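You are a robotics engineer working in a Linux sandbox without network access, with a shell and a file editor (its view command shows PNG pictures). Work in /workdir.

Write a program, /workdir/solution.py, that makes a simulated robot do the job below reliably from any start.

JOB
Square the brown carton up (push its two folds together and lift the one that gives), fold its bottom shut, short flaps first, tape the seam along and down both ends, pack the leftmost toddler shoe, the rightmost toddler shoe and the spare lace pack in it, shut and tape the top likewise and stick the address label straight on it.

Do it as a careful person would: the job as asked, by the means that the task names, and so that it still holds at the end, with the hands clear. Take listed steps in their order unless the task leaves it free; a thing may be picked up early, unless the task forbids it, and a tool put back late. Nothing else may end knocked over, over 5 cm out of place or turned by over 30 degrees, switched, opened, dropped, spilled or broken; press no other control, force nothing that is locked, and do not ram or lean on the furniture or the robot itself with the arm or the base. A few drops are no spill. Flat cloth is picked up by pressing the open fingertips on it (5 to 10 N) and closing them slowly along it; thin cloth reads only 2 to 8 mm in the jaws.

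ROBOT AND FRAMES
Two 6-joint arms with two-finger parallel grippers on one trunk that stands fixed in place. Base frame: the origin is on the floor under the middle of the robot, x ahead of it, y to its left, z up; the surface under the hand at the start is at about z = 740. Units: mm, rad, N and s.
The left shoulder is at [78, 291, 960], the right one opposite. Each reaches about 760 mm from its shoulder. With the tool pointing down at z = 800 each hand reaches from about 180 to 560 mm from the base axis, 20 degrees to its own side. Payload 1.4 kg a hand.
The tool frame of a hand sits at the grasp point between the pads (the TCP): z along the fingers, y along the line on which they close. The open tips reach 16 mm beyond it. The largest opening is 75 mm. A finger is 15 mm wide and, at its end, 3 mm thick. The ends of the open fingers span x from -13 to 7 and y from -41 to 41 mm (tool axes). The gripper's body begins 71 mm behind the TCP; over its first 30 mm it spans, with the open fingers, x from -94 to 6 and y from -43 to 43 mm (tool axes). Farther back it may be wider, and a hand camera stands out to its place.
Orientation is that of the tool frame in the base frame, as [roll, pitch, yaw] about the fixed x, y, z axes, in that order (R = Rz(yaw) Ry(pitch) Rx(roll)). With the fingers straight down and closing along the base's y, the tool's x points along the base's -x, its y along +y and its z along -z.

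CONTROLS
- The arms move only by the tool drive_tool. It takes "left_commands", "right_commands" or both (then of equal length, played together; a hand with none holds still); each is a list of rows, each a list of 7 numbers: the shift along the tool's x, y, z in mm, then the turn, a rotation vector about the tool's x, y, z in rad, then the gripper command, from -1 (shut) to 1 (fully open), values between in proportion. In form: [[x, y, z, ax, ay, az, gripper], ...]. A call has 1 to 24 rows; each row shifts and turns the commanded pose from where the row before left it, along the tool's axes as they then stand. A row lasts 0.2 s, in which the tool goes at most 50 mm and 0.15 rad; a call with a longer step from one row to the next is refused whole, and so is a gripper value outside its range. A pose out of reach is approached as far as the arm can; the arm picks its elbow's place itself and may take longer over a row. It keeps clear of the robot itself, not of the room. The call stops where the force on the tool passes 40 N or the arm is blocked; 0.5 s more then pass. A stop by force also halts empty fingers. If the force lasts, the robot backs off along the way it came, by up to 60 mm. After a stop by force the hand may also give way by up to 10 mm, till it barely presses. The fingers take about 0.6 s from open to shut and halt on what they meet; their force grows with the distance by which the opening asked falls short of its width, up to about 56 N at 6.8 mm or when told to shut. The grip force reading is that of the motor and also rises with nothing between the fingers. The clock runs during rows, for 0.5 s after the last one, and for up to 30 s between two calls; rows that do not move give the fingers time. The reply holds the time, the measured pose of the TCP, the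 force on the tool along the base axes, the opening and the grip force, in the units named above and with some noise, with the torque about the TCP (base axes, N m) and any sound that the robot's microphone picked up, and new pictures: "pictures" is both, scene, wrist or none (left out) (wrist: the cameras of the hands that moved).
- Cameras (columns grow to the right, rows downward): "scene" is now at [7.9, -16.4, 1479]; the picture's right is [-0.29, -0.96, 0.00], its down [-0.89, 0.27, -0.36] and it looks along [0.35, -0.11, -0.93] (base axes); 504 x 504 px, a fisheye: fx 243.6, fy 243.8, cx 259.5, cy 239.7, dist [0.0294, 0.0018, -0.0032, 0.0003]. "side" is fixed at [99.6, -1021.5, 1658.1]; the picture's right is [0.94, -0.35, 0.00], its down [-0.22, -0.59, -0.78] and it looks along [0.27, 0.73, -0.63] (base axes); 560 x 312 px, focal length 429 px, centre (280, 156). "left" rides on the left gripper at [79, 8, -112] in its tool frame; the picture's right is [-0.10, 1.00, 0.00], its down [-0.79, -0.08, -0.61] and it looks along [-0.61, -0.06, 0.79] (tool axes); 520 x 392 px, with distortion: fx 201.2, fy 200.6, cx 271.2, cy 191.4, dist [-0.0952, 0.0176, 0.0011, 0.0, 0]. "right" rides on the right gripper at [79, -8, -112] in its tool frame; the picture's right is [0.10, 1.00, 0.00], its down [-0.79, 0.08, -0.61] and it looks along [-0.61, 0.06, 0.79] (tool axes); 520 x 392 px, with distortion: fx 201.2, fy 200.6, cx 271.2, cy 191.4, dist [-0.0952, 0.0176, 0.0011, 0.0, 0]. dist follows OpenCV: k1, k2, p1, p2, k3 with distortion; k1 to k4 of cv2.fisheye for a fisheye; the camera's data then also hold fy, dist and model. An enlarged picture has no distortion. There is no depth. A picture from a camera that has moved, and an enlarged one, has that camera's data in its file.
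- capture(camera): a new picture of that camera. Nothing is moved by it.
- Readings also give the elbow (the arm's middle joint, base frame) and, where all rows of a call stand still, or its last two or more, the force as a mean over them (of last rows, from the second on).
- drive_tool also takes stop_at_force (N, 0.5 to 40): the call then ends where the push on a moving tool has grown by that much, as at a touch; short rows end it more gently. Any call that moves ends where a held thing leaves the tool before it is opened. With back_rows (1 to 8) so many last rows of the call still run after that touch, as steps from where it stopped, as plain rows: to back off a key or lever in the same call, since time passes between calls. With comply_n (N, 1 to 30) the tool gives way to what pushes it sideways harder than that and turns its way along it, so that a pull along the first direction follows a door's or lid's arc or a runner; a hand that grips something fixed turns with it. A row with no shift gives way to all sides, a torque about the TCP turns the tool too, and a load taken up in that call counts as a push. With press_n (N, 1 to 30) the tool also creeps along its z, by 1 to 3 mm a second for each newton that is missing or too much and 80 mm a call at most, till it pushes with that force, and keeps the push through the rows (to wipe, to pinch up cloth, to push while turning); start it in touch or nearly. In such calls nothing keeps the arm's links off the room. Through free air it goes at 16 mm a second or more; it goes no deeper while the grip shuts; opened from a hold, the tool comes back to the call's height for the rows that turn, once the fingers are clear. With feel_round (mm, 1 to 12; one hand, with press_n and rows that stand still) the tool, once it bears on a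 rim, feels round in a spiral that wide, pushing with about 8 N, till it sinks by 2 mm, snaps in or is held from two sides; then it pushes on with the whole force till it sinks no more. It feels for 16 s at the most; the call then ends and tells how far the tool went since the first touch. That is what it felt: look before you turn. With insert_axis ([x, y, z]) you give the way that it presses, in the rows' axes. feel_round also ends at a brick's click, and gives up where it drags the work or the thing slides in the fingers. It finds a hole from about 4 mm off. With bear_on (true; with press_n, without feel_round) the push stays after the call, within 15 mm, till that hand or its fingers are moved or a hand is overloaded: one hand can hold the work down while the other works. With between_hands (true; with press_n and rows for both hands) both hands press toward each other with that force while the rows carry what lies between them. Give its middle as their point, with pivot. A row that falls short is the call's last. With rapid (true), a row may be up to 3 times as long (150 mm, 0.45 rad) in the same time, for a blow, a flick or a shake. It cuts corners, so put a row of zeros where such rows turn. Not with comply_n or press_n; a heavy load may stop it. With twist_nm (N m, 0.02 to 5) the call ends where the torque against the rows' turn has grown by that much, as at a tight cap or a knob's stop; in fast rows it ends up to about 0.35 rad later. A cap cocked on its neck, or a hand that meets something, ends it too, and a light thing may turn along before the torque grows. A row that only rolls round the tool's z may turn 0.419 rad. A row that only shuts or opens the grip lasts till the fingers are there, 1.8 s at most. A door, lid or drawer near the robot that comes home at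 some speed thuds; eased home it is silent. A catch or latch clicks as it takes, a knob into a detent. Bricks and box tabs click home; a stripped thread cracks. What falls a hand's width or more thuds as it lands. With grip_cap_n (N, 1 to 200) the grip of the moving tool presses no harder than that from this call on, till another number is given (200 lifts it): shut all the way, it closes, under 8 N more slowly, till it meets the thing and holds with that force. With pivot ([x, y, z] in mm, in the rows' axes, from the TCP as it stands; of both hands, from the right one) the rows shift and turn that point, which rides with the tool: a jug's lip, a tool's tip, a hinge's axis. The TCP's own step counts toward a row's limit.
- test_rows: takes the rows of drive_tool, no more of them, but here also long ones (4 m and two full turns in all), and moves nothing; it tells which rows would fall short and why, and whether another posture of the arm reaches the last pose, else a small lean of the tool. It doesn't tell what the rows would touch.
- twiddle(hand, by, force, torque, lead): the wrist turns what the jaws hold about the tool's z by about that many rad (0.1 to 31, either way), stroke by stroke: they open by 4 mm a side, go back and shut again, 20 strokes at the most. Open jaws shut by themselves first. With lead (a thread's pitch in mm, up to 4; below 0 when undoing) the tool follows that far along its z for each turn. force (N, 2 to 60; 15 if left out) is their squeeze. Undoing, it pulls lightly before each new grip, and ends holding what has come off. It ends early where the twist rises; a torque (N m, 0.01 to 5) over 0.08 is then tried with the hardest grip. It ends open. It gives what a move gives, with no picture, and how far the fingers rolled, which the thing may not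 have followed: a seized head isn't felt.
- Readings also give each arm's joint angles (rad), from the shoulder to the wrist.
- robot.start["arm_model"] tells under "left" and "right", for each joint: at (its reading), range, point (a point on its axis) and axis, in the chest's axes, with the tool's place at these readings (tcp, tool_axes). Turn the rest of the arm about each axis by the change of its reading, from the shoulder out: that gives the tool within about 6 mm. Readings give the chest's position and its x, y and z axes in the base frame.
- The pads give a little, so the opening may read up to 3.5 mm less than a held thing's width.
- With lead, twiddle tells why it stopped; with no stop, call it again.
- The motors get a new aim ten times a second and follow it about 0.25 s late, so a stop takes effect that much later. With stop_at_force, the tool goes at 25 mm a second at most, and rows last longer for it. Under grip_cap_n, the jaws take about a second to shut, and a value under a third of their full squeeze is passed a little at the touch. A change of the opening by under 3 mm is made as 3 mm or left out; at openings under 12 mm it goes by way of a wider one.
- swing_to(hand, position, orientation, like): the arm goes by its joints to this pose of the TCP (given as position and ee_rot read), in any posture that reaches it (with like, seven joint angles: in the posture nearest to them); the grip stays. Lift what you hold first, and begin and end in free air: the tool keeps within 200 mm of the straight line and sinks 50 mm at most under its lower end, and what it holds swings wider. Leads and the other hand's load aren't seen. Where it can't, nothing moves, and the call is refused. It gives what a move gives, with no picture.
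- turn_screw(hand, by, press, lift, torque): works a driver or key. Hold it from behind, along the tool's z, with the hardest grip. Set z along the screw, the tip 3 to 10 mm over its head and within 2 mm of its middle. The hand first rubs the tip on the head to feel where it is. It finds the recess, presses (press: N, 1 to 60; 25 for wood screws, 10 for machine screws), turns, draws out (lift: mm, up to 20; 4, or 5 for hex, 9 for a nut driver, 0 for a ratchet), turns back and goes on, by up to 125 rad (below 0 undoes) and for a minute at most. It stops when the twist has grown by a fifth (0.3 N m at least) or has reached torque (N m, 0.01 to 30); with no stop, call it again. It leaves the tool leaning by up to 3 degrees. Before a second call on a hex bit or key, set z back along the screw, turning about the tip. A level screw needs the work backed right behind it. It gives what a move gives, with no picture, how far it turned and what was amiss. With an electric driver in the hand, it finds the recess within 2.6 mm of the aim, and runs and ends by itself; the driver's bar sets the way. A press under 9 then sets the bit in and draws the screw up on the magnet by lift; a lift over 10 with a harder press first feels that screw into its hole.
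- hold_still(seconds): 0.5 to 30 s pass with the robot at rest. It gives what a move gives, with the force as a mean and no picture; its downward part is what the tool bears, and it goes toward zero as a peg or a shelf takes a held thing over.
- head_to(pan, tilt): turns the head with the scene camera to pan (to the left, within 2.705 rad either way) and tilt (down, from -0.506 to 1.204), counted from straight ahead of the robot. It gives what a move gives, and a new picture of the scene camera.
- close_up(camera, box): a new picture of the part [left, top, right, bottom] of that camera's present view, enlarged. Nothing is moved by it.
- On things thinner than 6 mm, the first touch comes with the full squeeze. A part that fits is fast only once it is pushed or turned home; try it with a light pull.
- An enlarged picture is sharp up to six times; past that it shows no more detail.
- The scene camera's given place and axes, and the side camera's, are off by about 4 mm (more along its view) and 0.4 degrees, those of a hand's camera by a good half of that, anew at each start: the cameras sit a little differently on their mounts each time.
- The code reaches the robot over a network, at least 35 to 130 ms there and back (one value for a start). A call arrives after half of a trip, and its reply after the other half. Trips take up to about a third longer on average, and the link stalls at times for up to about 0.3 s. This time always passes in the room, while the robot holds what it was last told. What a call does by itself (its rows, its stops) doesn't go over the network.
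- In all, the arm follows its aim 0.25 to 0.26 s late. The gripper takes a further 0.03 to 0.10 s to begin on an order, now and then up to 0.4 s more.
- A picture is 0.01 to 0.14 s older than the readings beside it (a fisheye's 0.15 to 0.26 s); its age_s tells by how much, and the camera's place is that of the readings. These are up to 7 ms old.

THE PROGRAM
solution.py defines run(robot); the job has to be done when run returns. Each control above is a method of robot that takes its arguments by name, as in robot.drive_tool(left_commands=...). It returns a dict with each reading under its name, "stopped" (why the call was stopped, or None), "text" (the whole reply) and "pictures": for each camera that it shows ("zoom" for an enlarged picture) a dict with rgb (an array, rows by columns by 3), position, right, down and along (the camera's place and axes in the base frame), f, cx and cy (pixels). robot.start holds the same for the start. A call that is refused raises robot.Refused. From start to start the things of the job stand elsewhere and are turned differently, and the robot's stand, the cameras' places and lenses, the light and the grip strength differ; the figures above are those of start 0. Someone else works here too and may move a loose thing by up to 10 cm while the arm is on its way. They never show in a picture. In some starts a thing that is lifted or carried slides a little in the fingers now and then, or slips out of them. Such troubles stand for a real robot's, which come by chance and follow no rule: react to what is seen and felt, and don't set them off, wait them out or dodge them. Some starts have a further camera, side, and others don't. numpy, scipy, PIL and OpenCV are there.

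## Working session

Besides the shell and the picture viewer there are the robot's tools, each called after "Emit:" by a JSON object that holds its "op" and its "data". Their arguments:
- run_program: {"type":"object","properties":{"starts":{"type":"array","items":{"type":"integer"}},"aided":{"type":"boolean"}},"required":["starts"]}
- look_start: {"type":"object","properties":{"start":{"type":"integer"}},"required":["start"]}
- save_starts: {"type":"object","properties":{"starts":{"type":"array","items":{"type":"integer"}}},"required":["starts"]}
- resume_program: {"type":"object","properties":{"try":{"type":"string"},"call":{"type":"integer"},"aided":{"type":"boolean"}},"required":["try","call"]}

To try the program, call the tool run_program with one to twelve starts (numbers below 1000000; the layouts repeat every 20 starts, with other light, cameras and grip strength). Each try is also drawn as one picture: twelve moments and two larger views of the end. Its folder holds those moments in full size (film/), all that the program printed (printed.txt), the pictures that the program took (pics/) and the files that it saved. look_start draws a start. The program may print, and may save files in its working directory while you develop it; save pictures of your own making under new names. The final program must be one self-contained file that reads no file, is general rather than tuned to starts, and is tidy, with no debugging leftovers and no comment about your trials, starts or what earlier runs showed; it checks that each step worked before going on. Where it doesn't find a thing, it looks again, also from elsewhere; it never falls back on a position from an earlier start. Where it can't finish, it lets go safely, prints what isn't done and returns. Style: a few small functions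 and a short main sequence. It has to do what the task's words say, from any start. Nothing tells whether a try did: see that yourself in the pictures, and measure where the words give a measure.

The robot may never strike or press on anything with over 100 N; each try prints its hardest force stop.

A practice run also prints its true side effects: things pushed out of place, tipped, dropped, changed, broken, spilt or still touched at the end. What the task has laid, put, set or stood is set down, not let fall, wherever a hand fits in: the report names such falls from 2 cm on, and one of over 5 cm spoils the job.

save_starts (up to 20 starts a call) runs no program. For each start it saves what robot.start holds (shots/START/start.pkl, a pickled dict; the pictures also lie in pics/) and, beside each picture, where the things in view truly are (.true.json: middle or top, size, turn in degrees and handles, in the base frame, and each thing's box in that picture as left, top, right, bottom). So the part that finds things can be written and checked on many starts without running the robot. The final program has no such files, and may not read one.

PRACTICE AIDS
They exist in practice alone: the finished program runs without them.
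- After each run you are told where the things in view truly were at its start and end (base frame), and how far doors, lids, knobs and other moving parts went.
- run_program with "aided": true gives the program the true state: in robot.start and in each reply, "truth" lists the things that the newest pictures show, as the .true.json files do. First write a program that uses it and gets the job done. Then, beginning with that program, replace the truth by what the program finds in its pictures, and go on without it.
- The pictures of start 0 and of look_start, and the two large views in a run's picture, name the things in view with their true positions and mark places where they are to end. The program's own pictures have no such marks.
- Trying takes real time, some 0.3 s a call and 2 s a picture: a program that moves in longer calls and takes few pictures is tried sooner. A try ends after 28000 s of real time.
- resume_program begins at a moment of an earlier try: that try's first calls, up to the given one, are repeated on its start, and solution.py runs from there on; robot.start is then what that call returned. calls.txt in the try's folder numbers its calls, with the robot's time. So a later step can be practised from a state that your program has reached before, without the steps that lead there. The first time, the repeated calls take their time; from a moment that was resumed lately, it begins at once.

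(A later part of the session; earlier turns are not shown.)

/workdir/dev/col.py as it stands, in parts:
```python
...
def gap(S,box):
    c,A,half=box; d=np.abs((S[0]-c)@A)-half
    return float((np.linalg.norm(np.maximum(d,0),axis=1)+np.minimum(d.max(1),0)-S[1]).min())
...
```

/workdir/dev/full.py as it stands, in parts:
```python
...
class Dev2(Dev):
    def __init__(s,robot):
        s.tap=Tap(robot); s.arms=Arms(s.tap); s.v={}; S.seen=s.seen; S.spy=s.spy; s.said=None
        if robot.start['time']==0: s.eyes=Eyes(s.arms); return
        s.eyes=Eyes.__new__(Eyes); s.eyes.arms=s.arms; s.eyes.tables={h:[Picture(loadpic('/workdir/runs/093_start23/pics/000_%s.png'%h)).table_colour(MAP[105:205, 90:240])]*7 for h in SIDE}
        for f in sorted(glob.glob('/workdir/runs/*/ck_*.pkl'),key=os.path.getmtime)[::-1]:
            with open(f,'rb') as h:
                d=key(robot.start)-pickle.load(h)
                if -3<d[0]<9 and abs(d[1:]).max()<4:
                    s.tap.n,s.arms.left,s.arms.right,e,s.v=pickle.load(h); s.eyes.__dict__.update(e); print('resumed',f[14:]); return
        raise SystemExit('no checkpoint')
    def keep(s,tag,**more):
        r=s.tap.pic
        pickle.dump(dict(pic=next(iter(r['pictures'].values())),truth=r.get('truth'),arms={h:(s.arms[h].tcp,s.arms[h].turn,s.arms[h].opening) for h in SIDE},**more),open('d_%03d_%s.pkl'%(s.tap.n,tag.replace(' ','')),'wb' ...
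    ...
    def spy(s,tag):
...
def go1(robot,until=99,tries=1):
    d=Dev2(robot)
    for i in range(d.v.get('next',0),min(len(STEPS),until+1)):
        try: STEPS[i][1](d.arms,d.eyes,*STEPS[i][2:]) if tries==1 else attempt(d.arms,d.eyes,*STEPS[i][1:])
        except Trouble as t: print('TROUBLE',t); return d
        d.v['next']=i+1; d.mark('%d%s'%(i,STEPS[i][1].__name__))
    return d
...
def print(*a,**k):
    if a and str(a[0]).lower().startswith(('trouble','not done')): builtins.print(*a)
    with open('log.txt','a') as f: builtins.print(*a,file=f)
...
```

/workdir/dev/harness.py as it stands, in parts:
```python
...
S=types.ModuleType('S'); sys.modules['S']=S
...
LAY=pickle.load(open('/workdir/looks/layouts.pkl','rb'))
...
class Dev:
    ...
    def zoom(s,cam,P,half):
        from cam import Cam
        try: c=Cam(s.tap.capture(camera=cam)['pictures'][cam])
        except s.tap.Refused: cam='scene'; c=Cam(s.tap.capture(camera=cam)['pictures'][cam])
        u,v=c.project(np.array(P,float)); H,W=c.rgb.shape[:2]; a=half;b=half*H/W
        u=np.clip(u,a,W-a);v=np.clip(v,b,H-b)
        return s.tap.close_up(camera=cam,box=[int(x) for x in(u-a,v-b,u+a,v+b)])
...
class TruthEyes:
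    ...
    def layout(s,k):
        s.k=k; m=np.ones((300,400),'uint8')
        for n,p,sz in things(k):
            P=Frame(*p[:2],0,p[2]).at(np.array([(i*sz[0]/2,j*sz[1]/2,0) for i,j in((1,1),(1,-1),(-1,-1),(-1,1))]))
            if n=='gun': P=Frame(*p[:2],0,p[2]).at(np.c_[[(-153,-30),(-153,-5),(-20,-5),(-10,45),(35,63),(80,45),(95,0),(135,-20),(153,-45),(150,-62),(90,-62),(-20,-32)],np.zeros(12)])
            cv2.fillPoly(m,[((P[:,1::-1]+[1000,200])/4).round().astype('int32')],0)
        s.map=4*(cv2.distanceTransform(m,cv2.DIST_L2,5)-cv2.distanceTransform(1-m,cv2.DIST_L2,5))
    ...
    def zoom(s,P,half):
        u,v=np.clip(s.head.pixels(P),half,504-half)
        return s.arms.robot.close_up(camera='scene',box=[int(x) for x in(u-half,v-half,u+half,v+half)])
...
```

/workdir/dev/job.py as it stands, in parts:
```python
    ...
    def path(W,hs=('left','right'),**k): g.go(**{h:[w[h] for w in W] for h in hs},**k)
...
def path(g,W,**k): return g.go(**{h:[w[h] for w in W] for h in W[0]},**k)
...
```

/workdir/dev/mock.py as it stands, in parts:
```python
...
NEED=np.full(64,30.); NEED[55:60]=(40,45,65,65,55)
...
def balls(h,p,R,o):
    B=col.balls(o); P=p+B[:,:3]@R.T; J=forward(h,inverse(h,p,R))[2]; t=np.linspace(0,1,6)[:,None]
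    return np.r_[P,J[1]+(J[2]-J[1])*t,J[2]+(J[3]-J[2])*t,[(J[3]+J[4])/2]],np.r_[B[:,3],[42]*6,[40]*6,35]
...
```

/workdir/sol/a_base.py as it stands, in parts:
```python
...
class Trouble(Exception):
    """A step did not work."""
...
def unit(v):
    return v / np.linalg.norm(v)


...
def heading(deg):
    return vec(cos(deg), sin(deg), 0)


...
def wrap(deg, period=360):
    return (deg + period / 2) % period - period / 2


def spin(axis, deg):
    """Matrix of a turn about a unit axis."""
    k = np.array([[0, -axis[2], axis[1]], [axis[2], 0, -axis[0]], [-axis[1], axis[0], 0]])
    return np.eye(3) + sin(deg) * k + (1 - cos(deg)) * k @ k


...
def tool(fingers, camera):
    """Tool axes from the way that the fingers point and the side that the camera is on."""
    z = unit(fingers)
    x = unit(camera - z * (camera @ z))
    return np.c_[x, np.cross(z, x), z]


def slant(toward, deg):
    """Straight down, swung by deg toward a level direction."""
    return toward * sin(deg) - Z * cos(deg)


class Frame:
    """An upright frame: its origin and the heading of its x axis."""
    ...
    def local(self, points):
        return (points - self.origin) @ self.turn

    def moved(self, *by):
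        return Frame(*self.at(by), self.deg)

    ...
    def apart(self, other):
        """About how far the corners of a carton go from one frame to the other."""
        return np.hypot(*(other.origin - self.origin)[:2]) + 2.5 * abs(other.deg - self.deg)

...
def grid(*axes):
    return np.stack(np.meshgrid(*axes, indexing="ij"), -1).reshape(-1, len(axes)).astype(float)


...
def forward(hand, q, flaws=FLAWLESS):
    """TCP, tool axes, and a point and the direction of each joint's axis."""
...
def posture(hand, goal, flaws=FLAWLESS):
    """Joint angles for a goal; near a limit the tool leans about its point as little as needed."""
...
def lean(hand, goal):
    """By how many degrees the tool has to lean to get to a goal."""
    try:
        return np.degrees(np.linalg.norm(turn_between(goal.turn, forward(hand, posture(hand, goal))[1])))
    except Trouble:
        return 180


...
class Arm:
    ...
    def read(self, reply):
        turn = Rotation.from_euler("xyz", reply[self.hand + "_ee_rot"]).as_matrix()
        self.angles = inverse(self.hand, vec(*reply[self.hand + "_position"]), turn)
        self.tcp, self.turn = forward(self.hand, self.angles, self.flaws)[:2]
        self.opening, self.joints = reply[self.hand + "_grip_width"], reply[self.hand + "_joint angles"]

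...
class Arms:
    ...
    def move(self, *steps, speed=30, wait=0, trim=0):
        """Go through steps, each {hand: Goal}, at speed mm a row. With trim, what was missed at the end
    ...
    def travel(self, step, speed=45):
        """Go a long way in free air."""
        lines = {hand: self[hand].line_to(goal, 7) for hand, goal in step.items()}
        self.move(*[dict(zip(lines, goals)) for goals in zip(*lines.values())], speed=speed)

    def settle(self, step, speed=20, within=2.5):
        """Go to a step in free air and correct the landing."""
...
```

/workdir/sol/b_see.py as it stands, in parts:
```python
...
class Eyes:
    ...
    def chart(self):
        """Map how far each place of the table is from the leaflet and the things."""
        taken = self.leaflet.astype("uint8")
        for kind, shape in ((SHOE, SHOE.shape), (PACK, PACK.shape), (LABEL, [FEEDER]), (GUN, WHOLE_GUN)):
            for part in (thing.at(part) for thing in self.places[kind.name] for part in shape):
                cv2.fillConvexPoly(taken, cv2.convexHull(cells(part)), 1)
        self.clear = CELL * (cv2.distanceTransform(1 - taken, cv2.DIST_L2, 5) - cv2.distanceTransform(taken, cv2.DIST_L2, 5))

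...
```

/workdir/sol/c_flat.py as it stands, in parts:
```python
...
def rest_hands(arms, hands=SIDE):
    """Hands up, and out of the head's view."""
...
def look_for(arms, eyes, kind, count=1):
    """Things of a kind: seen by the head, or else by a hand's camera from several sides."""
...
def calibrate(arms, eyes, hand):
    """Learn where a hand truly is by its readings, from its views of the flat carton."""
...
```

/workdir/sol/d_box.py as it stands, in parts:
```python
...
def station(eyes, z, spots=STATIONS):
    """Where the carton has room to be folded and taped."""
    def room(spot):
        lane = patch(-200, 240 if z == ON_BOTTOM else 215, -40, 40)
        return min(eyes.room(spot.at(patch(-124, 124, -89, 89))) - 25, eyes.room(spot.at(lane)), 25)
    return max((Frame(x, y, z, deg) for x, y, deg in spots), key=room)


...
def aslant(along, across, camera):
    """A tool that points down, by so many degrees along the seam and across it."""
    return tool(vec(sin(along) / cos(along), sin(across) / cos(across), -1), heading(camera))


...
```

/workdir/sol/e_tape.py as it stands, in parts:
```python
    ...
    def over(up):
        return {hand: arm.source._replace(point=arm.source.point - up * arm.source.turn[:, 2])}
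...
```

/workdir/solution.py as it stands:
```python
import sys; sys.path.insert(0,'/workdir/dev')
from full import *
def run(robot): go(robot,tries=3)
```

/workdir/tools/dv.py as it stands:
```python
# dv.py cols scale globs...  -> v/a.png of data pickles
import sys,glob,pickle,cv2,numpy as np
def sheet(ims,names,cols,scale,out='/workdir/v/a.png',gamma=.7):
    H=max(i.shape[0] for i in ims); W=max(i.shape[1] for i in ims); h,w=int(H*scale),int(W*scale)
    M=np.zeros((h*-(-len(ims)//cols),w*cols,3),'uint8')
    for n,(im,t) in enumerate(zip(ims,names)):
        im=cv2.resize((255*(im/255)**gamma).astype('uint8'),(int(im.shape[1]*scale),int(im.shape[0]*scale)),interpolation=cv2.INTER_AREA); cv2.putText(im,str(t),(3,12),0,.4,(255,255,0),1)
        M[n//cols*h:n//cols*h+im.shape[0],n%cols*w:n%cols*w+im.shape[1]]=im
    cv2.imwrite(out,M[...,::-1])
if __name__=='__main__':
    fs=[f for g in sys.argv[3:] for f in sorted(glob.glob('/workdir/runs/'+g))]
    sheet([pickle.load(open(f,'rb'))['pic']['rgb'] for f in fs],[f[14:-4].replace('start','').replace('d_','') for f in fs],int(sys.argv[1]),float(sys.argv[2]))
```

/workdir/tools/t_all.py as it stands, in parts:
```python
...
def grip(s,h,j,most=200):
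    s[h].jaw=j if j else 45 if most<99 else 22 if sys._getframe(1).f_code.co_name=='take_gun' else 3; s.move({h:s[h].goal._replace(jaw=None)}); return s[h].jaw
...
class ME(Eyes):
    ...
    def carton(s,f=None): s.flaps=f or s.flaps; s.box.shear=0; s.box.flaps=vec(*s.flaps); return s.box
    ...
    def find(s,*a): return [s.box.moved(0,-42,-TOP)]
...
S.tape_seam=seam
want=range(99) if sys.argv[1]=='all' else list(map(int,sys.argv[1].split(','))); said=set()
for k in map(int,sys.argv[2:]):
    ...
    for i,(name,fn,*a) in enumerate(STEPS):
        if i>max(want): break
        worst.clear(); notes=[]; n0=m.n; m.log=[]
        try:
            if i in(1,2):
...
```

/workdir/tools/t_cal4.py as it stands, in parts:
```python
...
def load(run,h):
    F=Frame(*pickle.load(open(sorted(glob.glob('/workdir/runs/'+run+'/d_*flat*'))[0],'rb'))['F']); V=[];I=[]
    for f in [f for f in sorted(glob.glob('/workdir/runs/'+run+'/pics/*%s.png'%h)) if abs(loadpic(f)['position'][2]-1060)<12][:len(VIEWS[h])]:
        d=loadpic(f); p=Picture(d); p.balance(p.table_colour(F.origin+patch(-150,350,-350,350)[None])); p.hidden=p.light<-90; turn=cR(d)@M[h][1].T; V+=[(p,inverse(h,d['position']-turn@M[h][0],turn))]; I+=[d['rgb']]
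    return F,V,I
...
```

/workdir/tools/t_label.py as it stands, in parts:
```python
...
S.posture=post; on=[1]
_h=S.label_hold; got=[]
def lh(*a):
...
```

View /workdir/v/a.png

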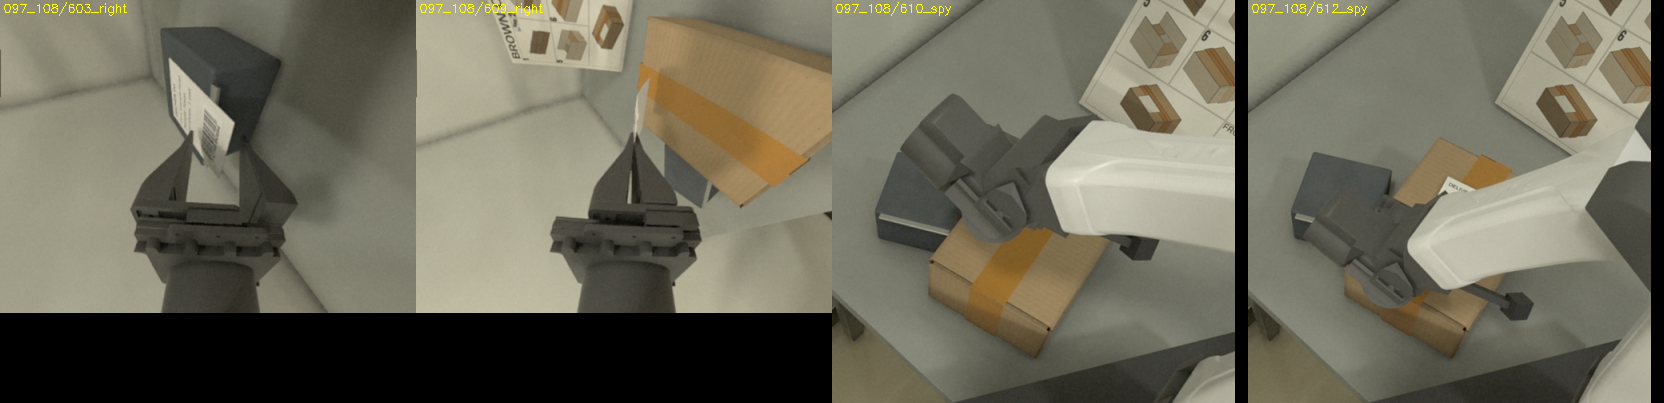

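```bash
cd /workdir; cat > sol/g_label.py <<'E'


# ---------------------------------------------------------------- the label
# The label's frame is at its middle, with x from its free end toward the feeder.

# The fingers point skew degrees off the label's x; they dip by themselves, and pitch about the label's y.
Hold = namedtuple("Hold", "hand skew camera dip pitch")
HOLDS = [Hold("left", skew, camera, 0, pitch) for pitch in (15, 26) for skew in (0, -15, 15, 30) for camera in (90, -90)]
HOLDS += [Hold("right", skew, -90, dip, 10) for dip in (10, 24, 36) for skew in (55, 65, 45)]


def at_label(label, hold, x, up, jaw=None, back=0):
    turn = spin(Y, hold.pitch) @ tool(slant(heading(hold.skew), 90 - hold.dip), heading(hold.skew + hold.camera))
    return {hold.hand: label.goal(vec(x, -hold.skew / 6, up) - back * heading(hold.skew), turn, jaw, NIL, vec(-3, 0, 16))}


def label_hold(box, label):
    """The first way to take the label that is within reach and clear of the carton."""
    def fault(hold):
        goals = [at_label(label, hold, -32, 0, back=back)[hold.hand] for back in (0, 55)]
        worst = max(lean(hold.hand, goal) for goal in goals)
        for goal in goals:
            corners = goal.point + (np.r_[HAND_CORNERS, [-WRIST_TO_TCP]] - goal.at) @ goal.turn.T
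            worst += max(0, 45 - (abs(box.local(corners)) - [124, 89, TOP]).max(1).min()) / 2
        return max(worst, 4)
    return min(HOLDS, key=fault)


def take_label(arms, eyes, box):
    """Pinch the label's free end and draw it off the feeder."""
    label = look_for(arms, eyes, LABEL).moved(0, 0, 77)
    hold = label_hold(box, label)
    print("  ", hold)
    low = -14 * sin(hold.dip + hold.pitch)
    arms.travel(at_label(label, hold, -32, 130, 56, 60))
    arms.settle(at_label(label, hold, -32, 0, back=52))
    arms.settle(at_label(label, hold, -32, low), speed=8)
    spy(hold.hand)
    arms.grip(hold.hand, 0)
    arms.move(*[at_label(label, hold, x, up) for x, up in ((-45, 5), (-68, 20), (-110, 60), (-130, 140))], speed=8)
    return hold._replace(dip=0, pitch=38 + hold.skew / 6)


def presser(top, hand, x, up, press=0):
    """A fingertip on top of the carton."""
    turn = aslant(-12, 18, -120) if hand == "right" else aslant(15, -40, 100)
    return {hand: top.goal(vec(x, 0, 3 + up), turn, 0, -press * Z)}


def stick_label(arms, eyes):
    """Let the hanging end touch down, lay the rest after it, and hold it down while the finger comes off."""
    box = eyes.carton(SHUT)
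    hold = take_label(arms, eyes, box)
    top, other = box.moved(0, -41, TOP), "right" if hold.hand == "left" else "left"
    arms.travel(at_label(top, hold, 0, 135), 20)
    arms.settle(at_label(top, hold, 0, 105), speed=10)
    spy(hold.hand)
    spy("label")
    arms.move(*[at_label(top, hold, x, up) for x, up in ((-4, 70), (-14, 50), (-22, 30), (-28, 14))], speed=6)
    spy("label")
    arms.travel(presser(top, other, 45, 110))
    arms.settle(presser(top, other, 38, 30))
    arms.move(presser(top, other, 38, 0), presser(top, other, 38, 0, 8), speed=6)
    arms.move(at_label(top, hold, -30, 20, 14), speed=4, wait=2)
    arms.move(at_label(top, hold, -48, 20), at_label(top, hold, -90, 28), speed=5)
    spy("label")
    arms.move(at_label(top.moved(0, 50 * SIDE[hold.hand], 0), hold, -100, 70))
    arms.move(presser(top, other, 38, 0), presser(top, other, 38, 25), speed=8)
    rest_hands(arms)
    spy("label")
    stuck_label(eyes)


def stuck_label(eyes):
    for label in eyes.find(STUCK, eyes.carton().origin, 90):
        return label
    raise Trouble("the label isn't on the carton")


def press_label(arms, eyes):
    """Dab the label down all over; a stroke would drag the carton along."""
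    label = stuck_label(eyes).moved(0, 0, 2 * TOP)
    arms.travel(presser(label, "right", 40, 60))
    for x, y in grid([40, 0, -40], [-22, 0, 22]):
        arms.move(*[presser(label.moved(0, y, 0), "right", x, up, press)
                    for up, press in ((18, 0), (0, 0), (0, 5), (0, 0), (18, 0))], speed=10)
    rest_hands(arms)
    spy("label")
    if abs(wrap(stuck_label(eyes).deg - eyes.box.deg, 180)) > 10:
        raise Trouble("the label is askew")
E
tools/e <<'E'
sub(T,'''    def over(up):
        return {hand: arm.source._replace(point=arm.source.point - up * arm.source.turn[:, 2])}''','''    def over(up):
        closing = arm.source.turn[:, 1]
        return {hand: arm.source._replace(point=arm.source.point + up * unit(Z - closing * closing[2]))}''')
E
sed -i "s/s.eyes.__dict__.update(e); print('resumed',f\[14:\]); return/s.eyes.__dict__.update(e); WALLS[:]=[e['corner']] if 'corner' in e else []; print('resumed',f[14:]); return/" dev/full.py
python3 - <<'E'
s=open('tools/t_all.py').read()
if 'label_hold' not in s:
    s=s.replace("want=range(99)","_lh=S.label_hold\ndef lh(*a): h=_lh(*a); notes.append(str(tuple(h))); return h\nS.label_hold=lh\nwant=range(99)")
    s=s.replace("        if i>max(want): break\n","        if i>max(want): break\n        if min(want)>=20>i: e.box=station(e,ON_BOTTOM); e.places[SHOE.name]=e.places[PACK.name]=[]; e.chart(); continue\n")
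    open('tools/t_all.py','w').write(s)
E
time python3 tools/t_all.py 20,21 $(seq 0 19)
```

```text
lint done
0/20 ('left', -15, -90, 0, 26) | 
1/20 ('left', 15, -90, 0, 15) lean-l 14@4 | 
2/20 ('left', -15, 90, 0, 15) | 

4/20 ('left', 0, 90, 0, 15) | 




9/20 ('right', 55, -90, 36, 10) hands -1@12 lean-r 17@4 lean-l 23@9 | 


12/20 ('right', 55, -90, 36, 10) hands -1@12 lean-l 23@9 | 



16/20 ('left', 0, -90, 0, 26) | 



real	0m20.474s
user	0m20.607s
sys	0m0.048s
```

```bash
cd /workdir; cat > /tmp/lab2.py <<'E'
import sys; sys.path.insert(0,'/workdir/dev')
from mock import *
import itertools
R=[]
for al,ac,cam in itertools.product((15,25,35,45),(-10,-20,-30,-40),(90,120,150,180)):
    w=[];l=0
    for st in((430,-180,-48),(410,-210,-51),(445,-140,-45)):
        T=Frame(*st[:2],ON_BOTTOM,st[2]).moved(0,-41,TOP); g=T.goal(vec(38,0,3),aslant(al,ac,cam)); l=max(l,lean('left',g),lean('left',g._replace(point=g.point+60*Z))-8)
        L=balls('left',*forward('left',posture('left',g))[:2],0)
        for x,up in((-28,14),(-90,28)):
            r=at_label(T,Hold('right',55,-90,0,47),x,up)['right']; B=balls('right',*forward('right',posture('right',r))[:2],14)
            w.append(col.apart((L[0],L[1]+NEED[-len(L[1]):]),B))
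    R.append((round(min(w)),round(l),al,ac,cam))
print(sorted(R,key=lambda r:-r[0]+r[1])[:12])
for k in range(20):
    l=LAY[k]['label'][0]; e=TruthEyes(None); e.layout(k); b=station(e,ON_BOTTOM); L=Frame(*l[:2],817,l[2]+90); h=label_hold(b,L)
    G=[at_label(L,h,x,up,back=bk)[h.hand] for x,up,bk in((-32,-4,0),(-32,0,52),(-68,20,0),(-110,60,0))]; c=999
    for x in G:
        p,Rr=forward(h.hand,posture(h.hand,x))[:2]; c=min(c,col.gap(balls(h.hand,p,Rr,56),(b.origin,b.turn,vec(124,89,54.5))))
    print(k,tuple(h),[round(lean(h.hand,g)) for g in G],round(c),end=' | ')
E
python3 /tmp/lab2.py
```

```text
[(-8, 0, 45, -40, 150), (-9, 0, 45, -40, 180), (-8, 3, 35, -40, 120), (-3, 8, 35, -40, 150), (-2, 12, 25, -40, 120), (-7, 9, 35, -40, 180), (-1, 16, 25, -40, 150), (3, 21, 15, -40, 120), (-17, 2, 35, -30, 120), (-14, 6, 35, -30, 150), (-21, 0, 45, -30, 150), (-21, 0, 45, -30, 180)]
0 ('left', 0, -90, 0, 15) [0, 0, 0, 0] 25 | 1 ('left', 0, 90, 0, 15) [0, 0, 0, 0] 196 | 2 ('left', -15, 90, 0, 15) [0, 0, 0, 0] 33 | 3 ('left', 0, 90, 0, 15) [0, 0, 0, 0] 30 | 4 ('left', 0, 90, 0, 15) [0, 0, 0, 0] 41 | 5 ('left', -15, 90, 0, 15) [0, 0, 0, 0] 48 | 6 ('left', -15, -90, 0, 26) [0, 0, 0, 0] -5 | 7 ('left', 0, 90, 0, 15) [0, 0, 0, 0] 50 | 8 ('left', 0, 90, 0, 15) [0, 0, 0, 0] 56 | 9 ('right', 45, -90, 10, 10) [2, 0, 6, 12] 20 | 10 ('left', 0, 90, 0, 15) [0, 0, 0, 0] 120 | 11 ('left', 0, 90, 0, 15) [0, 0, 0, 0] 67 | 12 ('right', 55, -90, 36, 10) [0, 0, 0, 0] 30 | 13 ('left', -15, -90, 0, 15) [0, 4, 0, 0] 56 | 14 ('left', -15, -90, 0, 26) [0, 0, 0, 0] 25 | 15 ('left', -15, -90, 0, 26) [0, 0, 0, 0] 19 | 16 ('left', -15, 90, 0, 15) [0, 0, 0, 0] 55 | 17 ('left', 0, 90, 0, 15) [0, 0, 0, 0] 140 | 18 ('left', 0, 90, 0, 15) [0, 0, 0, 0] 170 | 19 ('left', 0, 90, 0, 15) [0, 0, 0, 0] 30 | 
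```

```bash
cd /workdir; tools/e <<'E'
fn(A,'overlaps','''def arm_balls(tcp, turn, points):
    """Middles and radii of balls round the elbow, the wrist and the hand."""
    return np.r_[points[2:5], tcp + HAND_CORNERS @ turn.T], vec(80, 55, 52, 33, 17, 17, 17, 17)


def outside(beyond):
    """How far points are from a block, by how far they are beyond its faces."""
    return np.linalg.norm(beyond.clip(0), axis=1) + beyond.max(1).clip(None, 0)


def overlaps(tcp, turn, points):
    """By how much an arm comes too near to the head's mast, the plate that it stands on, and the walls."""
    links = np.r_[np.linspace(points[2], points[3], 5), points[4:5]]
    balls, radii = arm_balls(tcp, turn, points)
    gaps = outside(np.c_[balls[:, 0], abs(balls[:, 1]), balls[:, 2]] - PLATE_CORNER) - radii
    return vec(101 - np.hypot(links[:, 0] + 35, links[:, 1]).min(), -gaps.min(),
               *[(wall.local(balls)[:, 1] + radii).max() for wall in WALLS]).clip(0)
''')
fn(G,'label_hold','''def label_hold(box, label):
    """The first way to take the label that is within reach and clear of the carton."""
    def fault(hold, back):
        goal = at_label(label, hold, -32, 0, back=back)[hold.hand]
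        if lean(hold.hand, goal) > 30:
            return 180
        balls, radii = arm_balls(*forward(hold.hand, posture(hold.hand, goal))[:3])
        gap = (outside(abs(box.local(balls)) - [124, 89, TOP]) - radii).min()
        return lean(hold.hand, goal) + max(0, 22 - gap) / 2
    return min(HOLDS, key=lambda hold: max(3, fault(hold, 0), fault(hold, 52)))
''')
sub(G,'''    arms.move(at_label(top, hold, -48, 20), at_label(top, hold, -90, 28), speed=5)
    spy("label")
    arms.move(at_label(top.moved(0, 50 * SIDE[hold.hand], 0), hold, -100, 70))
''','''    arms.move(at_label(top, hold, -38, 20, back=10), at_label(top, hold, -48, 28, back=45), speed=5)
    spy("label")
    arms.move(at_label(top.moved(0, 30 * SIDE[hold.hand], 0), hold, -48, 60, back=55))
''')
sub(G,'aslant(15, -40, 100)','aslant(40, -42, 135)')
sub(G,'''    return {hand: top.goal(vec(x, 0, 3 + up), turn, 0, -press * Z)}''','''    return {hand: top.goal(vec(x, 14 * (hand == "left"), 3 + up), turn, 0, -press * Z)}''')
sub(G,'for pitch in (15, 26) for skew in (0, -15, 15, 30)','for pitch in (15, 25, 34) for skew in (0, -15, 15, -30, 30)')
sub(G,'for skew in (55, 65, 45)','for skew in (50, 60, 40)')
E
cat > /tmp/lab2.py <<'E'
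import sys; sys.path.insert(0,'/workdir/dev')
from mock import *
for k in range(20):
  for st in((430,-180,-48),(390,-235,-55)):
    l=LAY[k]['label'][0]; b=Frame(*st[:2],ON_BOTTOM,st[2]); L=Frame(*l[:2],817,l[2]+90); h=label_hold(b,L)
    G=[at_label(L,h,x,up,back=bk)[h.hand] for x,up,bk in((-32,-4,0),(-32,0,52),(-68,20,0),(-110,60,0))]; c=[]
    for x in G:
        p,Rr=forward(h.hand,posture(h.hand,x))[:2]; c+=[col.gap(balls(h.hand,p,Rr,56),(b.origin,b.turn,vec(124,89,54.5)))]
    print(k,h.hand[0],*h[1:],':',*[round(lean(h.hand,g)) for g in G],':',round(min(c)),np.argmin(c),end=' | ')
  print()
E
python3 /tmp/lab2.py; sed -i 's/notes.append(str(tuple(h)))/notes.append(show(a[0])+str(tuple(h))+" "*k)/' tools/t_all.py;  python3 tools/t_all.py 20,21 $(seq 0 19) | tr -s ' '
```

```text
lint done
0 l 0 90 0 15 : 0 0 0 0 : 51 0 | 0 l 0 90 0 15 : 0 0 0 0 : 108 0 | 
1 l 0 90 0 15 : 0 0 0 0 : 196 0 | 1 l 0 90 0 15 : 0 0 0 0 : 250 0 | 
2 l -15 -90 0 34 : 0 0 0 0 : 24 0 | 2 l -15 90 0 15 : 0 0 0 0 : 33 2 | 
3 l 0 90 0 15 : 0 0 0 0 : 30 3 | 3 l 0 90 0 15 : 0 0 0 0 : 83 3 | 
4 l 0 90 0 15 : 0 0 0 0 : 41 0 | 4 l 0 90 0 15 : 0 0 0 0 : 104 0 | 
5 l -15 -90 0 34 : 0 0 0 0 : 24 0 | 5 l -15 90 0 15 : 0 0 0 0 : 30 2 | 
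6 l -30 -90 0 34 : 0 0 0 0 : -3 2 | 6 l -30 -90 0 34 : 0 0 0 0 : 33 1 | 
7 l 0 90 0 15 : 0 0 0 0 : 50 1 | 7 l 0 90 0 15 : 0 0 0 0 : 103 1 | 
8 r 40 -90 36 10 : 0 0 0 0 : -33 1 | 8 l 0 90 0 15 : 0 0 0 0 : 35 0 | 
9 r 60 -90 36 10 : 0 0 1 6 : 15 0 | 9 r 50 -90 10 10 : 0 0 1 7 : 37 1 | 
10 l 0 90 0 15 : 0 0 0 0 : 180 0 | 10 l 0 90 0 15 : 0 0 0 0 : 238 0 | 
11 l -15 90 0 15 : 0 0 0 0 : 33 0 | 11 l 0 90 0 15 : 0 0 0 0 : 67 0 | 
12 r 60 -90 36 10 : 0 0 0 0 : 32 1 | 12 r 40 -90 10 10 : 0 0 0 0 : 33 1 | 
13 l 0 90 0 15 : 0 0 0 0 : 88 0 | 13 l 0 90 0 15 : 0 0 0 0 : 145 0 | 
14 l 0 90 0 15 : 0 0 0 0 : 48 3 | 14 l 0 90 0 15 : 0 0 0 0 : 102 3 | 
15 l -30 90 0 15 : 0 0 0 0 : 22 3 | 15 l -15 90 0 15 : 0 0 0 0 : 45 3 | 
16 l 0 90 0 15 : 0 0 0 0 : 82 1 | 16 l 0 90 0 15 : 0 0 0 0 : 137 2 | 
17 l 0 90 0 15 : 0 0 0 0 : 140 3 | 17 l 0 90 0 15 : 0 0 0 0 : 198 3 | 
18 l 0 90 0 15 : 0 0 0 0 : 247 0 | 18 l 0 90 0 15 : 0 0 0 0 : 305 0 | 
19 l 0 90 0 15 : 0 0 0 0 : 65 1 | 19 l 0 90 0 15 : 0 0 0 0 : 122 1 | 
0/20 (425,-85,794,-44)('left', -15, -90, 0, 34) | 
1/20 (430,-180,794,-48)('left', 15, -90, 0, 15) lean-l 14@4 | 
2/20 (390,-235,794,-55)('left', -15, 90, 0, 15) | 
3/20 (415,-150,794,-48)('left', -15, 90, 0, 15) | 
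4/20 (430,-180,794,-48)('left', 0, 90, 0, 15) | 
5/20 (390,-235,794,-55)('left', -15, 90, 0, 15) | 
6/20 (410,-210,794,-51)('left', -30, -90, 0, 34) | 
7/20 (430,-180,794,-48)('left', 0, 90, 0, 15) | 
8/20 (390,-235,794,-55)('left', 0, 90, 0, 15) | 
9/20 (430,-180,794,-48)('right', 60, -90, 36, 10) lean-r 13@4 | 
10/20 (425,-85,794,-44)('left', 0, 90, 0, 15) | 
11/20 (410,-210,794,-51)('left', 0, 90, 0, 15) | 
12/20 (430,-180,794,-48)('right', 60, -90, 36, 10) lean-r 10@13 | 
13/20 (430,-180,794,-48)('left', 0, 90, 0, 15) | 
14/20 (455,-105,794,-41)('left', -30, 90, 0, 15) | 
15/20 (415,-150,794,-48)('left', -30, 90, 0, 15) | 
16/20 (425,-85,794,-44)('left', 0, -90, 0, 34) | 
17/20 (430,-180,794,-48)('left', 0, 90, 0, 15) | 
18/20 (425,-85,794,-44)('left', 0, 90, 0, 15) | 
19/20 (445,-140,794,-45)('left', 0, -90, 0, 15) | 
```

```bash
cd /workdir; cat > solution.py <<'E'
import sys; sys.path.insert(0,'/workdir/dev')
from full import *
import builtins
def run(robot):
    d=go1(robot,0); arms,eyes=d.arms,d.eyes; eyes.places[SHOE.name]=eyes.places[PACK.name]=[]; eyes.chart()
    box=station(eyes,ON_BOTTOM); calibrate(arms,eyes,label_hold(box,eyes.places[LABEL.name][0].moved(0,0,77)).hand)
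    hold=take_label(arms,eyes,box); top=box.moved(0,-41,TOP)
    arms.travel(at_label(top, hold, 0, 135), 20); arms.settle(at_label(top, hold, 0, 105), speed=10); d.spy(hold.hand)
    for cam in('scene','side'):
        r=d.zoom(cam,top.origin+80*Z,50); d.keep('spy')
        builtins.print(hold,[(top.local(vec(*x['centre'])).round(),round(wrap(x['yaw']+90-top.deg,180)),x['tilt'],x['foot_top_z']) for x in r['truth'] if x['name']=='address label'])
E
```

```text
(no output)
```

Emit:
{"op": "run_program", "data": {"starts": [129,132,128,126], "aided": true}}

```text
start 129: the program ran to its end; ended at 84 s after 45 calls; force stops 0; side effects: parcel label is still touched; picture: runs/098_start129/film.png
truly, at the start (base frame, mm): brown carton middle [352.0, -83.0, 742.0], turned -142.0 degrees; toddler shoe middle [691.0, -25.0, 771.0], turned -150.0 degrees; brown carton inside top [324.0, -48.0, 828.0], turned -142.0 degrees; toddler shoe middle [583.0, -84.0, 771.0], turned -173.0 degrees; spare lace pack middle [580.0, 84.0, 754.0], turned -132.0 degrees; address label middle [711.0, -232.0, 815.0], turned -180.0 degrees; brown carton back wall middle [219.0, -188.0, 752.0], turned to 178.0 degrees (shut 90.0, open 0.0); brown carton back top flap middle [277.0, -262.0, 752.0], turned to 0.0 degrees (shut 90.0, open 0.0); brown carton left wall middle [379.0, -61.0, 749.0], turned to 2.0 degrees (shut 90.0, open 0.0); brown carton front top flap middle [410.0, -156.0, 742.0], turned to 0.0 degrees (shut 90.0, open 0.0); brown carton left top flap middle [435.0, -131.0, 749.0], turned to 0.0 degrees (shut 90.0, open 0.0); brown carton back bottom flap middle [160.0, -115.0, 752.0], turned to 0.0 degrees (shut 90.0, open 0.0); brown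 carton front bottom flap middle [293.0, -9.0, 742.0], turned to 0.0 degrees (shut 90.0, open 0.0); brown carton left bottom flap middle [323.0, 10.0, 749.0], turned to 0.0 degrees (shut 90.0, open 0.0); red tape gun middle [248.0, -510.0, 769.0], turned 21.0 degrees
truly, at the end (base frame, mm): brown carton middle [352.0, -83.0, 742.0], turned -142.0 degrees; toddler shoe middle [691.0, -25.0, 771.0], turned -150.0 degrees; brown carton inside top [324.0, -48.0, 828.0], turned -142.0 degrees; toddler shoe middle [583.0, -84.0, 771.0], turned -173.0 degrees; spare lace pack middle [580.0, 84.0, 754.0], turned -132.0 degrees; address label middle [383.0, -255.0, 924.0], turned -145.0 degrees; brown carton back top flap middle [277.0, -262.0, 752.0], turned to 0.0 degrees (shut 90.0, open 0.0); brown carton front top flap middle [410.0, -156.0, 742.0], turned to 0.0 degrees (shut 90.0, open 0.0); brown carton left top flap middle [435.0, -131.0, 749.0], turned to 0.0 degrees (shut 90.0, open 0.0); brown carton back wall middle [219.0, -188.0, 752.0], turned to 178.0 degrees (shut 90.0, open 0.0); brown carton left wall middle [379.0, -61.0, 749.0], turned to 2.0 degrees (shut 90.0, open 0.0); brown carton back bottom flap middle [160.0, -115.0, 752.0], turned to 0.0 degrees (shut 90.0, open 0.0); red tape gun middle [248.0, -510.0, 769.0], turned 21.0 degrees; brown carton front bottom flap middle [293.0, -9.0, 742.0], turned to 0.0 degrees (shut 90.0, open 0.0); brown carton left bottom flap middle [323.0, 10.0, 749.0], turned to 0.0 degrees (shut 90.0, open 0.0); label feeder middle [711.0, -258.0, 777.0], turned -180.0 degrees
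truly, parts that move: brown carton back wall turns from 90 (shut) to 0 (open) degrees: 178 at the start, 178 to 178 on the way, 178 at the end; brown carton back top flap turns from 90 (shut) to 0 (open) degrees: 0 at the start, 0 to 0 on the way, 0 at the end; brown carton left wall turns from 90 (shut) to 0 (open) degrees: 2 at the start, 2 to 2 on the way, 2 at the end; brown carton front top flap turns from 90 (shut) to 0 (open) degrees: 0 at the start, 0 to 0 on the way, 0 at the end; brown carton left top flap turns from 90 (shut) to 0 (open) degrees: 0 at the start, 0 to 0 on the way, 0 at the end; brown carton back bottom flap turns from 90 (shut) to 0 (open) degrees: 0 at the start, 0 to 0 on the way, 0 at the end; brown carton front bottom flap turns from 90 (shut) to 0 (open) degrees: 0 at the start, 0 to 0 on the way, 0 at the end; brown carton left bottom flap turns from 90 (shut) to 0 (open) degrees: 0 at the start, 0 to 0 on the way, 0 at the end
Hold(hand='right', skew=60, camera=-90, dip=0, pitch=48.0) [(array([18., -8., 75.]), -4, 58, [873.0, 975.0])]
Hold(hand='right', skew=60, camera=-90, dip=0, pitch=48.0) [(array([18., -8., 75.]), -4, 58, [873.0, 975.0])]

start 132: the program ran to its end; ended at 75 s after 46 calls; force stops 0; side effects: parcel label is still touched; picture: runs/098_start132/film.png
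truly, at the start (base frame, mm): toddler shoe middle [754.0, 61.0, 771.0], turned -154.0 degrees; brown carton inside top [477.0, -117.0, 828.0], turned -149.0 degrees; toddler shoe middle [647.0, -16.0, 771.0], turned -147.0 degrees; spare lace pack middle [623.0, 146.0, 754.0], turned -81.0 degrees; address label middle [765.0, -127.0, 815.0], turned -135.0 degrees; brown carton back bottom flap middle [306.0, -163.0, 752.0], turned to 0.0 degrees (shut 90.0, open 0.0); brown carton right bottom flap middle [278.0, -184.0, 745.0], turned to -0.0 degrees (shut 90.0, open 0.0); brown carton back wall middle [354.0, -243.0, 752.0], turned to 178.0 degrees (shut 90.0, open 0.0); brown carton back top flap middle [403.0, -324.0, 752.0], turned to 0.0 degrees (shut 90.0, open 0.0); brown carton front bottom flap middle [451.0, -75.0, 742.0], turned to 0.0 degrees (shut 90.0, open 0.0); brown carton left bottom flap middle [483.0, -60.0, 749.0], turned to 0.0 degrees (shut 90.0, open 0.0); brown carton left wall middle [530.0, -137.0, 749.0], turned to 2.0 degrees (shut 90.0, open 0.0); red tape gun middle [231.0, -458.0, 769.0], turned 11.0 degrees; brown carton front top flap middle [548.0, -236.0, 742.0], turned to 0.0 degrees (shut 90.0, open 0.0); brown carton left top flap middle [576.0, -214.0, 749.0], turned to 0.0 degrees (shut 90.0, open 0.0)
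truly, at the end (base frame, mm): toddler shoe middle [754.0, 61.0, 771.0], turned -154.0 degrees; brown carton inside top [477.0, -117.0, 828.0], turned -149.0 degrees; toddler shoe middle [647.0, -16.0, 771.0], turned -147.0 degrees; spare lace pack middle [623.0, 146.0, 754.0], turned -81.0 degrees; address label middle [392.0, -232.0, 921.0], turned -144.0 degrees; brown carton back wall middle [354.0, -243.0, 752.0], turned to 178.0 degrees (shut 90.0, open 0.0); brown carton back bottom flap middle [306.0, -163.0, 752.0], turned to 0.0 degrees (shut 90.0, open 0.0); brown carton back top flap middle [403.0, -324.0, 752.0], turned to 0.0 degrees (shut 90.0, open 0.0); brown carton right bottom flap middle [278.0, -184.0, 745.0], turned to -0.0 degrees (shut 90.0, open 0.0); brown carton front bottom flap middle [451.0, -75.0, 742.0], turned to 0.0 degrees (shut 90.0, open 0.0); brown carton left wall middle [530.0, -137.0, 749.0], turned to 2.0 degrees (shut 90.0, open 0.0); brown carton front top flap middle [548.0, -236.0, 742.0], turned to 0.0 degrees (shut 90.0, open 0.0); brown carton left bottom flap middle [483.0, -60.0, 749.0], turned to 0.0 degrees (shut 90.0, open 0.0); brown carton left top flap middle [576.0, -214.0, 749.0], turned to 0.0 degrees (shut 90.0, open 0.0); red tape gun middle [231.0, -458.0, 769.0], turned 11.0 degrees; carton leaflet middle [622.0, -501.0, 873.0], turned -150.0 degrees
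truly, parts that move: brown carton back bottom flap turns from 90 (shut) to 0 (open) degrees: 0 at the start, 0 to 0 on the way, 0 at the end; brown carton right bottom flap turns from 90 (shut) to 0 (open) degrees: -0 at the start, -0 to -0 on the way, -0 at the end; brown carton back wall turns from 90 (shut) to 0 (open) degrees: 178 at the start, 178 to 178 on the way, 178 at the end; brown carton back top flap turns from 90 (shut) to 0 (open) degrees: 0 at the start, 0 to 0 on the way, 0 at the end; brown carton front bottom flap turns from 90 (shut) to 0 (open) degrees: 0 at the start, 0 to 0 on the way, 0 at the end; brown carton left bottom flap turns from 90 (shut) to 0 (open) degrees: 0 at the start, 0 to 0 on the way, 0 at the end; brown carton left wall turns from 90 (shut) to 0 (open) degrees: 2 at the start, 2 to 2 on the way, 2 at the end; brown carton front top flap turns from 90 (shut) to 0 (open) degrees: 0 at the start, 0 to 0 on the way, 0 at the end
Hold(hand='right', skew=60, camera=-90, dip=0, pitch=48.0) [(array([ 13., -22.,  72.]), -6, 58, [869.0, 972.0])]
Hold(hand='right', skew=60, camera=-90, dip=0, pitch=48.0) [(array([ 13., -22.,  72.]), -6, 58, [869.0, 972.0])]

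start 128: the program ran to its end; ended at 70 s after 49 calls; force stops 0; side effects: parcel label is still touched; picture: runs/098_start128/film.png
truly, at the start (base frame, mm): toddler shoe middle [606.0, -82.0, 771.0], turned -146.0 degrees; brown carton inside top [330.0, -186.0, 828.0], turned -149.0 degrees; toddler shoe middle [529.0, -128.0, 771.0], turned -152.0 degrees; spare lace pack middle [454.0, -3.0, 754.0], turned -85.0 degrees; address label middle [647.0, -244.0, 815.0], turned -149.0 degrees; brown carton left wall middle [383.0, -206.0, 749.0], turned to 2.0 degrees (shut 90.0, open 0.0); brown carton back wall middle [208.0, -313.0, 752.0], turned to 178.0 degrees (shut 90.0, open 0.0); brown carton front bottom flap middle [304.0, -144.0, 742.0], turned to 0.0 degrees (shut 90.0, open 0.0); brown carton left bottom flap middle [337.0, -129.0, 749.0], turned to 0.0 degrees (shut 90.0, open 0.0); brown carton front top flap middle [402.0, -304.0, 742.0], turned to 0.0 degrees (shut 90.0, open 0.0); brown carton left top flap middle [430.0, -283.0, 749.0], turned to 0.0 degrees (shut 90.0, open 0.0); brown carton back bottom flap middle [160.0, -233.0, 752.0], turned to 0.0 degrees (shut 90.0, open 0.0); brown carton back top flap middle [257.0, -393.0, 752.0], turned to 0.0 degrees (shut 90.0, open 0.0); label feeder middle [660.0, -266.0, 777.0], turned -149.0 degrees
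truly, at the end (base frame, mm): brown carton middle [353.0, -224.0, 742.0], turned -149.0 degrees; toddler shoe middle [606.0, -82.0, 771.0], turned -146.0 degrees; brown carton inside top [330.0, -186.0, 828.0], turned -149.0 degrees; toddler shoe middle [529.0, -128.0, 771.0], turned -152.0 degrees; spare lace pack middle [454.0, -3.0, 754.0], turned -85.0 degrees; address label middle [367.0, -273.0, 922.0], turned -146.0 degrees; brown carton left wall middle [383.0, -206.0, 749.0], turned to 2.0 degrees (shut 90.0, open 0.0); brown carton left top flap middle [430.0, -283.0, 749.0], turned to 0.0 degrees (shut 90.0, open 0.0); brown carton front top flap middle [402.0, -304.0, 742.0], turned to 0.0 degrees (shut 90.0, open 0.0); brown carton left bottom flap middle [337.0, -129.0, 749.0], turned to 0.0 degrees (shut 90.0, open 0.0); brown carton front bottom flap middle [304.0, -144.0, 742.0], turned to 0.0 degrees (shut 90.0, open 0.0); brown carton back wall middle [208.0, -313.0, 752.0], turned to 178.0 degrees (shut 90.0, open 0.0); brown carton back top flap middle [257.0, -393.0, 752.0], turned to 0.0 degrees (shut 90.0, open 0.0); brown carton back bottom flap middle [160.0, -233.0, 752.0], turned to 0.0 degrees (shut 90.0, open 0.0); red tape gun middle [59.0, -609.0, 769.0], turned 31.0 degrees; label feeder middle [661.0, -267.0, 777.0], turned -149.0 degrees
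truly, parts that move: brown carton left wall turns from 90 (shut) to 0 (open) degrees: 2 at the start, 2 to 2 on the way, 2 at the end; brown carton back wall turns from 90 (shut) to 0 (open) degrees: 178 at the start, 178 to 178 on the way, 178 at the end; brown carton front bottom flap turns from 90 (shut) to 0 (open) degrees: 0 at the start, 0 to 0 on the way, 0 at the end; brown carton left bottom flap turns from 90 (shut) to 0 (open) degrees: 0 at the start, 0 to 0 on the way, 0 at the end; brown carton front top flap turns from 90 (shut) to 0 (open) degrees: 0 at the start, 0 to 0 on the way, 0 at the end; brown carton left top flap turns from 90 (shut) to 0 (open) degrees: 0 at the start, 0 to 0 on the way, 0 at the end; brown carton back bottom flap turns from 90 (shut) to 0 (open) degrees: 0 at the start, 0 to 0 on the way, 0 at the end; brown carton back top flap turns from 90 (shut) to 0 (open) degrees: 0 at the start, 0 to 0 on the way, 0 at the end
Hold(hand='left', skew=0, camera=90, dip=0, pitch=38.0) [(array([18.,  0., 73.]), -1, 50, [879.0, 966.0])]
Hold(hand='left', skew=0, camera=90, dip=0, pitch=38.0) [(array([18.,  0., 73.]), -1, 50, [879.0, 966.0])]

start 126: the program ran to its end; ended at 64 s after 48 calls; force stops 0; side effects: parcel label feed tipped; parcel label feed is still touched; parcel label is still touched; picture: runs/098_start126/film.png
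truly, at the start (base frame, mm): brown carton middle [331.0, -134.0, 742.0], turned -107.0 degrees; toddler shoe middle [585.0, 53.0, 771.0], turned -135.0 degrees; brown carton inside top [288.0, -121.0, 828.0], turned -107.0 degrees; toddler shoe middle [472.0, 11.0, 771.0], turned -118.0 degrees; spare lace pack middle [477.0, 171.0, 754.0], turned 84.0 degrees; address label middle [614.0, -145.0, 815.0], turned -96.0 degrees; brown carton left wall middle [341.0, -100.0, 749.0], turned to 2.0 degrees (shut 90.0, open 0.0); brown carton front bottom flap middle [241.0, -107.0, 742.0], turned to 0.0 degrees (shut 90.0, open 0.0); brown carton left bottom flap middle [255.0, -74.0, 749.0], turned to 0.0 degrees (shut 90.0, open 0.0); brown carton back wall middle [282.0, -297.0, 752.0], turned to 178.0 degrees (shut 90.0, open 0.0); brown carton back bottom flap middle [192.0, -270.0, 752.0], turned to 0.0 degrees (shut 90.0, open 0.0); brown carton left top flap middle [427.0, -126.0, 749.0], turned to 0.0 degrees (shut 90.0, open 0.0); brown carton front top flap middle [421.0, -161.0, 742.0], turned to 0.0 degrees (shut 90.0, open 0.0); brown carton back top flap middle [372.0, -324.0, 752.0], turned to 0.0 degrees (shut 90.0, open 0.0); label feeder middle [640.0, -147.0, 777.0], turned -96.0 degrees
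truly, at the end (base frame, mm): toddler shoe middle [585.0, 53.0, 771.0], turned -135.0 degrees; brown carton inside top [277.0, -126.0, 828.0], turned -108.0 degrees; toddler shoe middle [472.0, 11.0, 771.0], turned -118.0 degrees; spare lace pack middle [477.0, 171.0, 754.0], turned 84.0 degrees; address label middle [430.0, -215.0, 870.0], turned -110.0 degrees; label feeder middle [439.0, -196.0, 826.0], turned -114.0 degrees; brown carton front top flap middle [409.0, -168.0, 742.0], turned to -0.0 degrees (shut 90.0, open 0.0); brown carton left top flap middle [416.0, -134.0, 748.0], turned to 0.3 degrees (shut 90.0, open 0.0); brown carton left wall middle [331.0, -106.0, 749.0], turned to 2.0 degrees (shut 90.0, open 0.0); brown carton back top flap middle [357.0, -330.0, 752.0], turned to 0.0 degrees (shut 90.0, open 0.0); brown carton back wall middle [268.0, -301.0, 752.0], turned to 178.0 degrees (shut 90.0, open 0.0); brown carton front bottom flap middle [231.0, -111.0, 742.0], turned to 0.0 degrees (shut 90.0, open 0.0); brown carton left bottom flap middle [245.0, -78.0, 749.0], turned to 0.0 degrees (shut 90.0, open 0.0); brown carton right wall middle [257.0, -335.0, 745.0], turned to 2.0 degrees (shut 90.0, open 0.0); brown carton back bottom flap middle [179.0, -272.0, 752.0], turned to 0.0 degrees (shut 90.0, open 0.0); red tape gun middle [155.0, -615.0, 769.0], turned 50.0 degrees
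truly, parts that move: brown carton left wall turns from 90 (shut) to 0 (open) degrees: 2 at the start, 2 to 2 on the way, 2 at the end; brown carton front bottom flap turns from 90 (shut) to 0 (open) degrees: 0 at the start, 0 to 0 on the way, 0 at the end; brown carton left bottom flap turns from 90 (shut) to 0 (open) degrees: 0 at the start, 0 to 0 on the way, 0 at the end; brown carton back wall turns from 90 (shut) to 0 (open) degrees: 178 at the start, 178 to 178 on the way, 178 at the end; brown carton back bottom flap turns from 90 (shut) to 0 (open) degrees: 0 at the start, 0 to 0 on the way, 0 at the end; brown carton left top flap turns from 90 (shut) to 0 (open) degrees: 0 at the start, 0 to 0.4 on the way, 0.3 at the end; brown carton front top flap turns from 90 (shut) to 0 (open) degrees: 0 at the start, 0 to 0 on the way, -0 at the end; brown carton back top flap turns from 90 (shut) to 0 (open) degrees: 0 at the start, 0 to 0 on the way, 0 at the end
Hold(hand='left', skew=-30, camera=-90, dip=0, pitch=33.0) [(array([ 7., 85., 21.]), 35, 46, [821.0, 918.0])]
Hold(hand='left', skew=-30, camera=-90, dip=0, pitch=33.0) [(array([ 7., 85., 21.]), 35, 46, [821.0, 918.0])]
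```

```bash
cd /workdir; cat runs/098_start126/log.txt | tail -4; python3 tools/dv.py 4 0.9 '098_start126/d_04[0-7]*.pkl' '098_start128/d_04[0-7]*left.pkl' '098_start132/d_0[34][0-9]*right.pkl'; python3 - <<'E'
import pickle,glob
for f in sorted(glob.glob('/workdir/runs/098_start128/d_*.pkl')):
    T=[t for t in pickle.load(open(f,'rb'))['truth'] if 'label' in t['name']]
    if len(T)>1: print(T); break
E
```

```text
   corner 483.0 271.0 740.0 -41
== 0look_round: call 12 t8
   left -0.8 0.7 -0.4 0.1 -3.4 2.5 -6.8 3.8 0.1 1.6 -2.1 0.94
   Hold(hand='left', skew=-30, camera=-90, dip=0, pitch=34)
[{'name': 'address label', 'centre': [647.0, -244.0, 815.0], 'size': [76.0, 114.0, 0.0], 'yaw': -149.0, 'tilt': 0, 'foot_top_z': [814.0, 816.0]}, {'name': 'label feeder', 'centre': [660.0, -266.0, 777.0], 'size': [120.0, 118.0, 75.0], 'yaw': -149.0, 'tilt': 0, 'foot_top_z': [740.0, 815.0]}]
```

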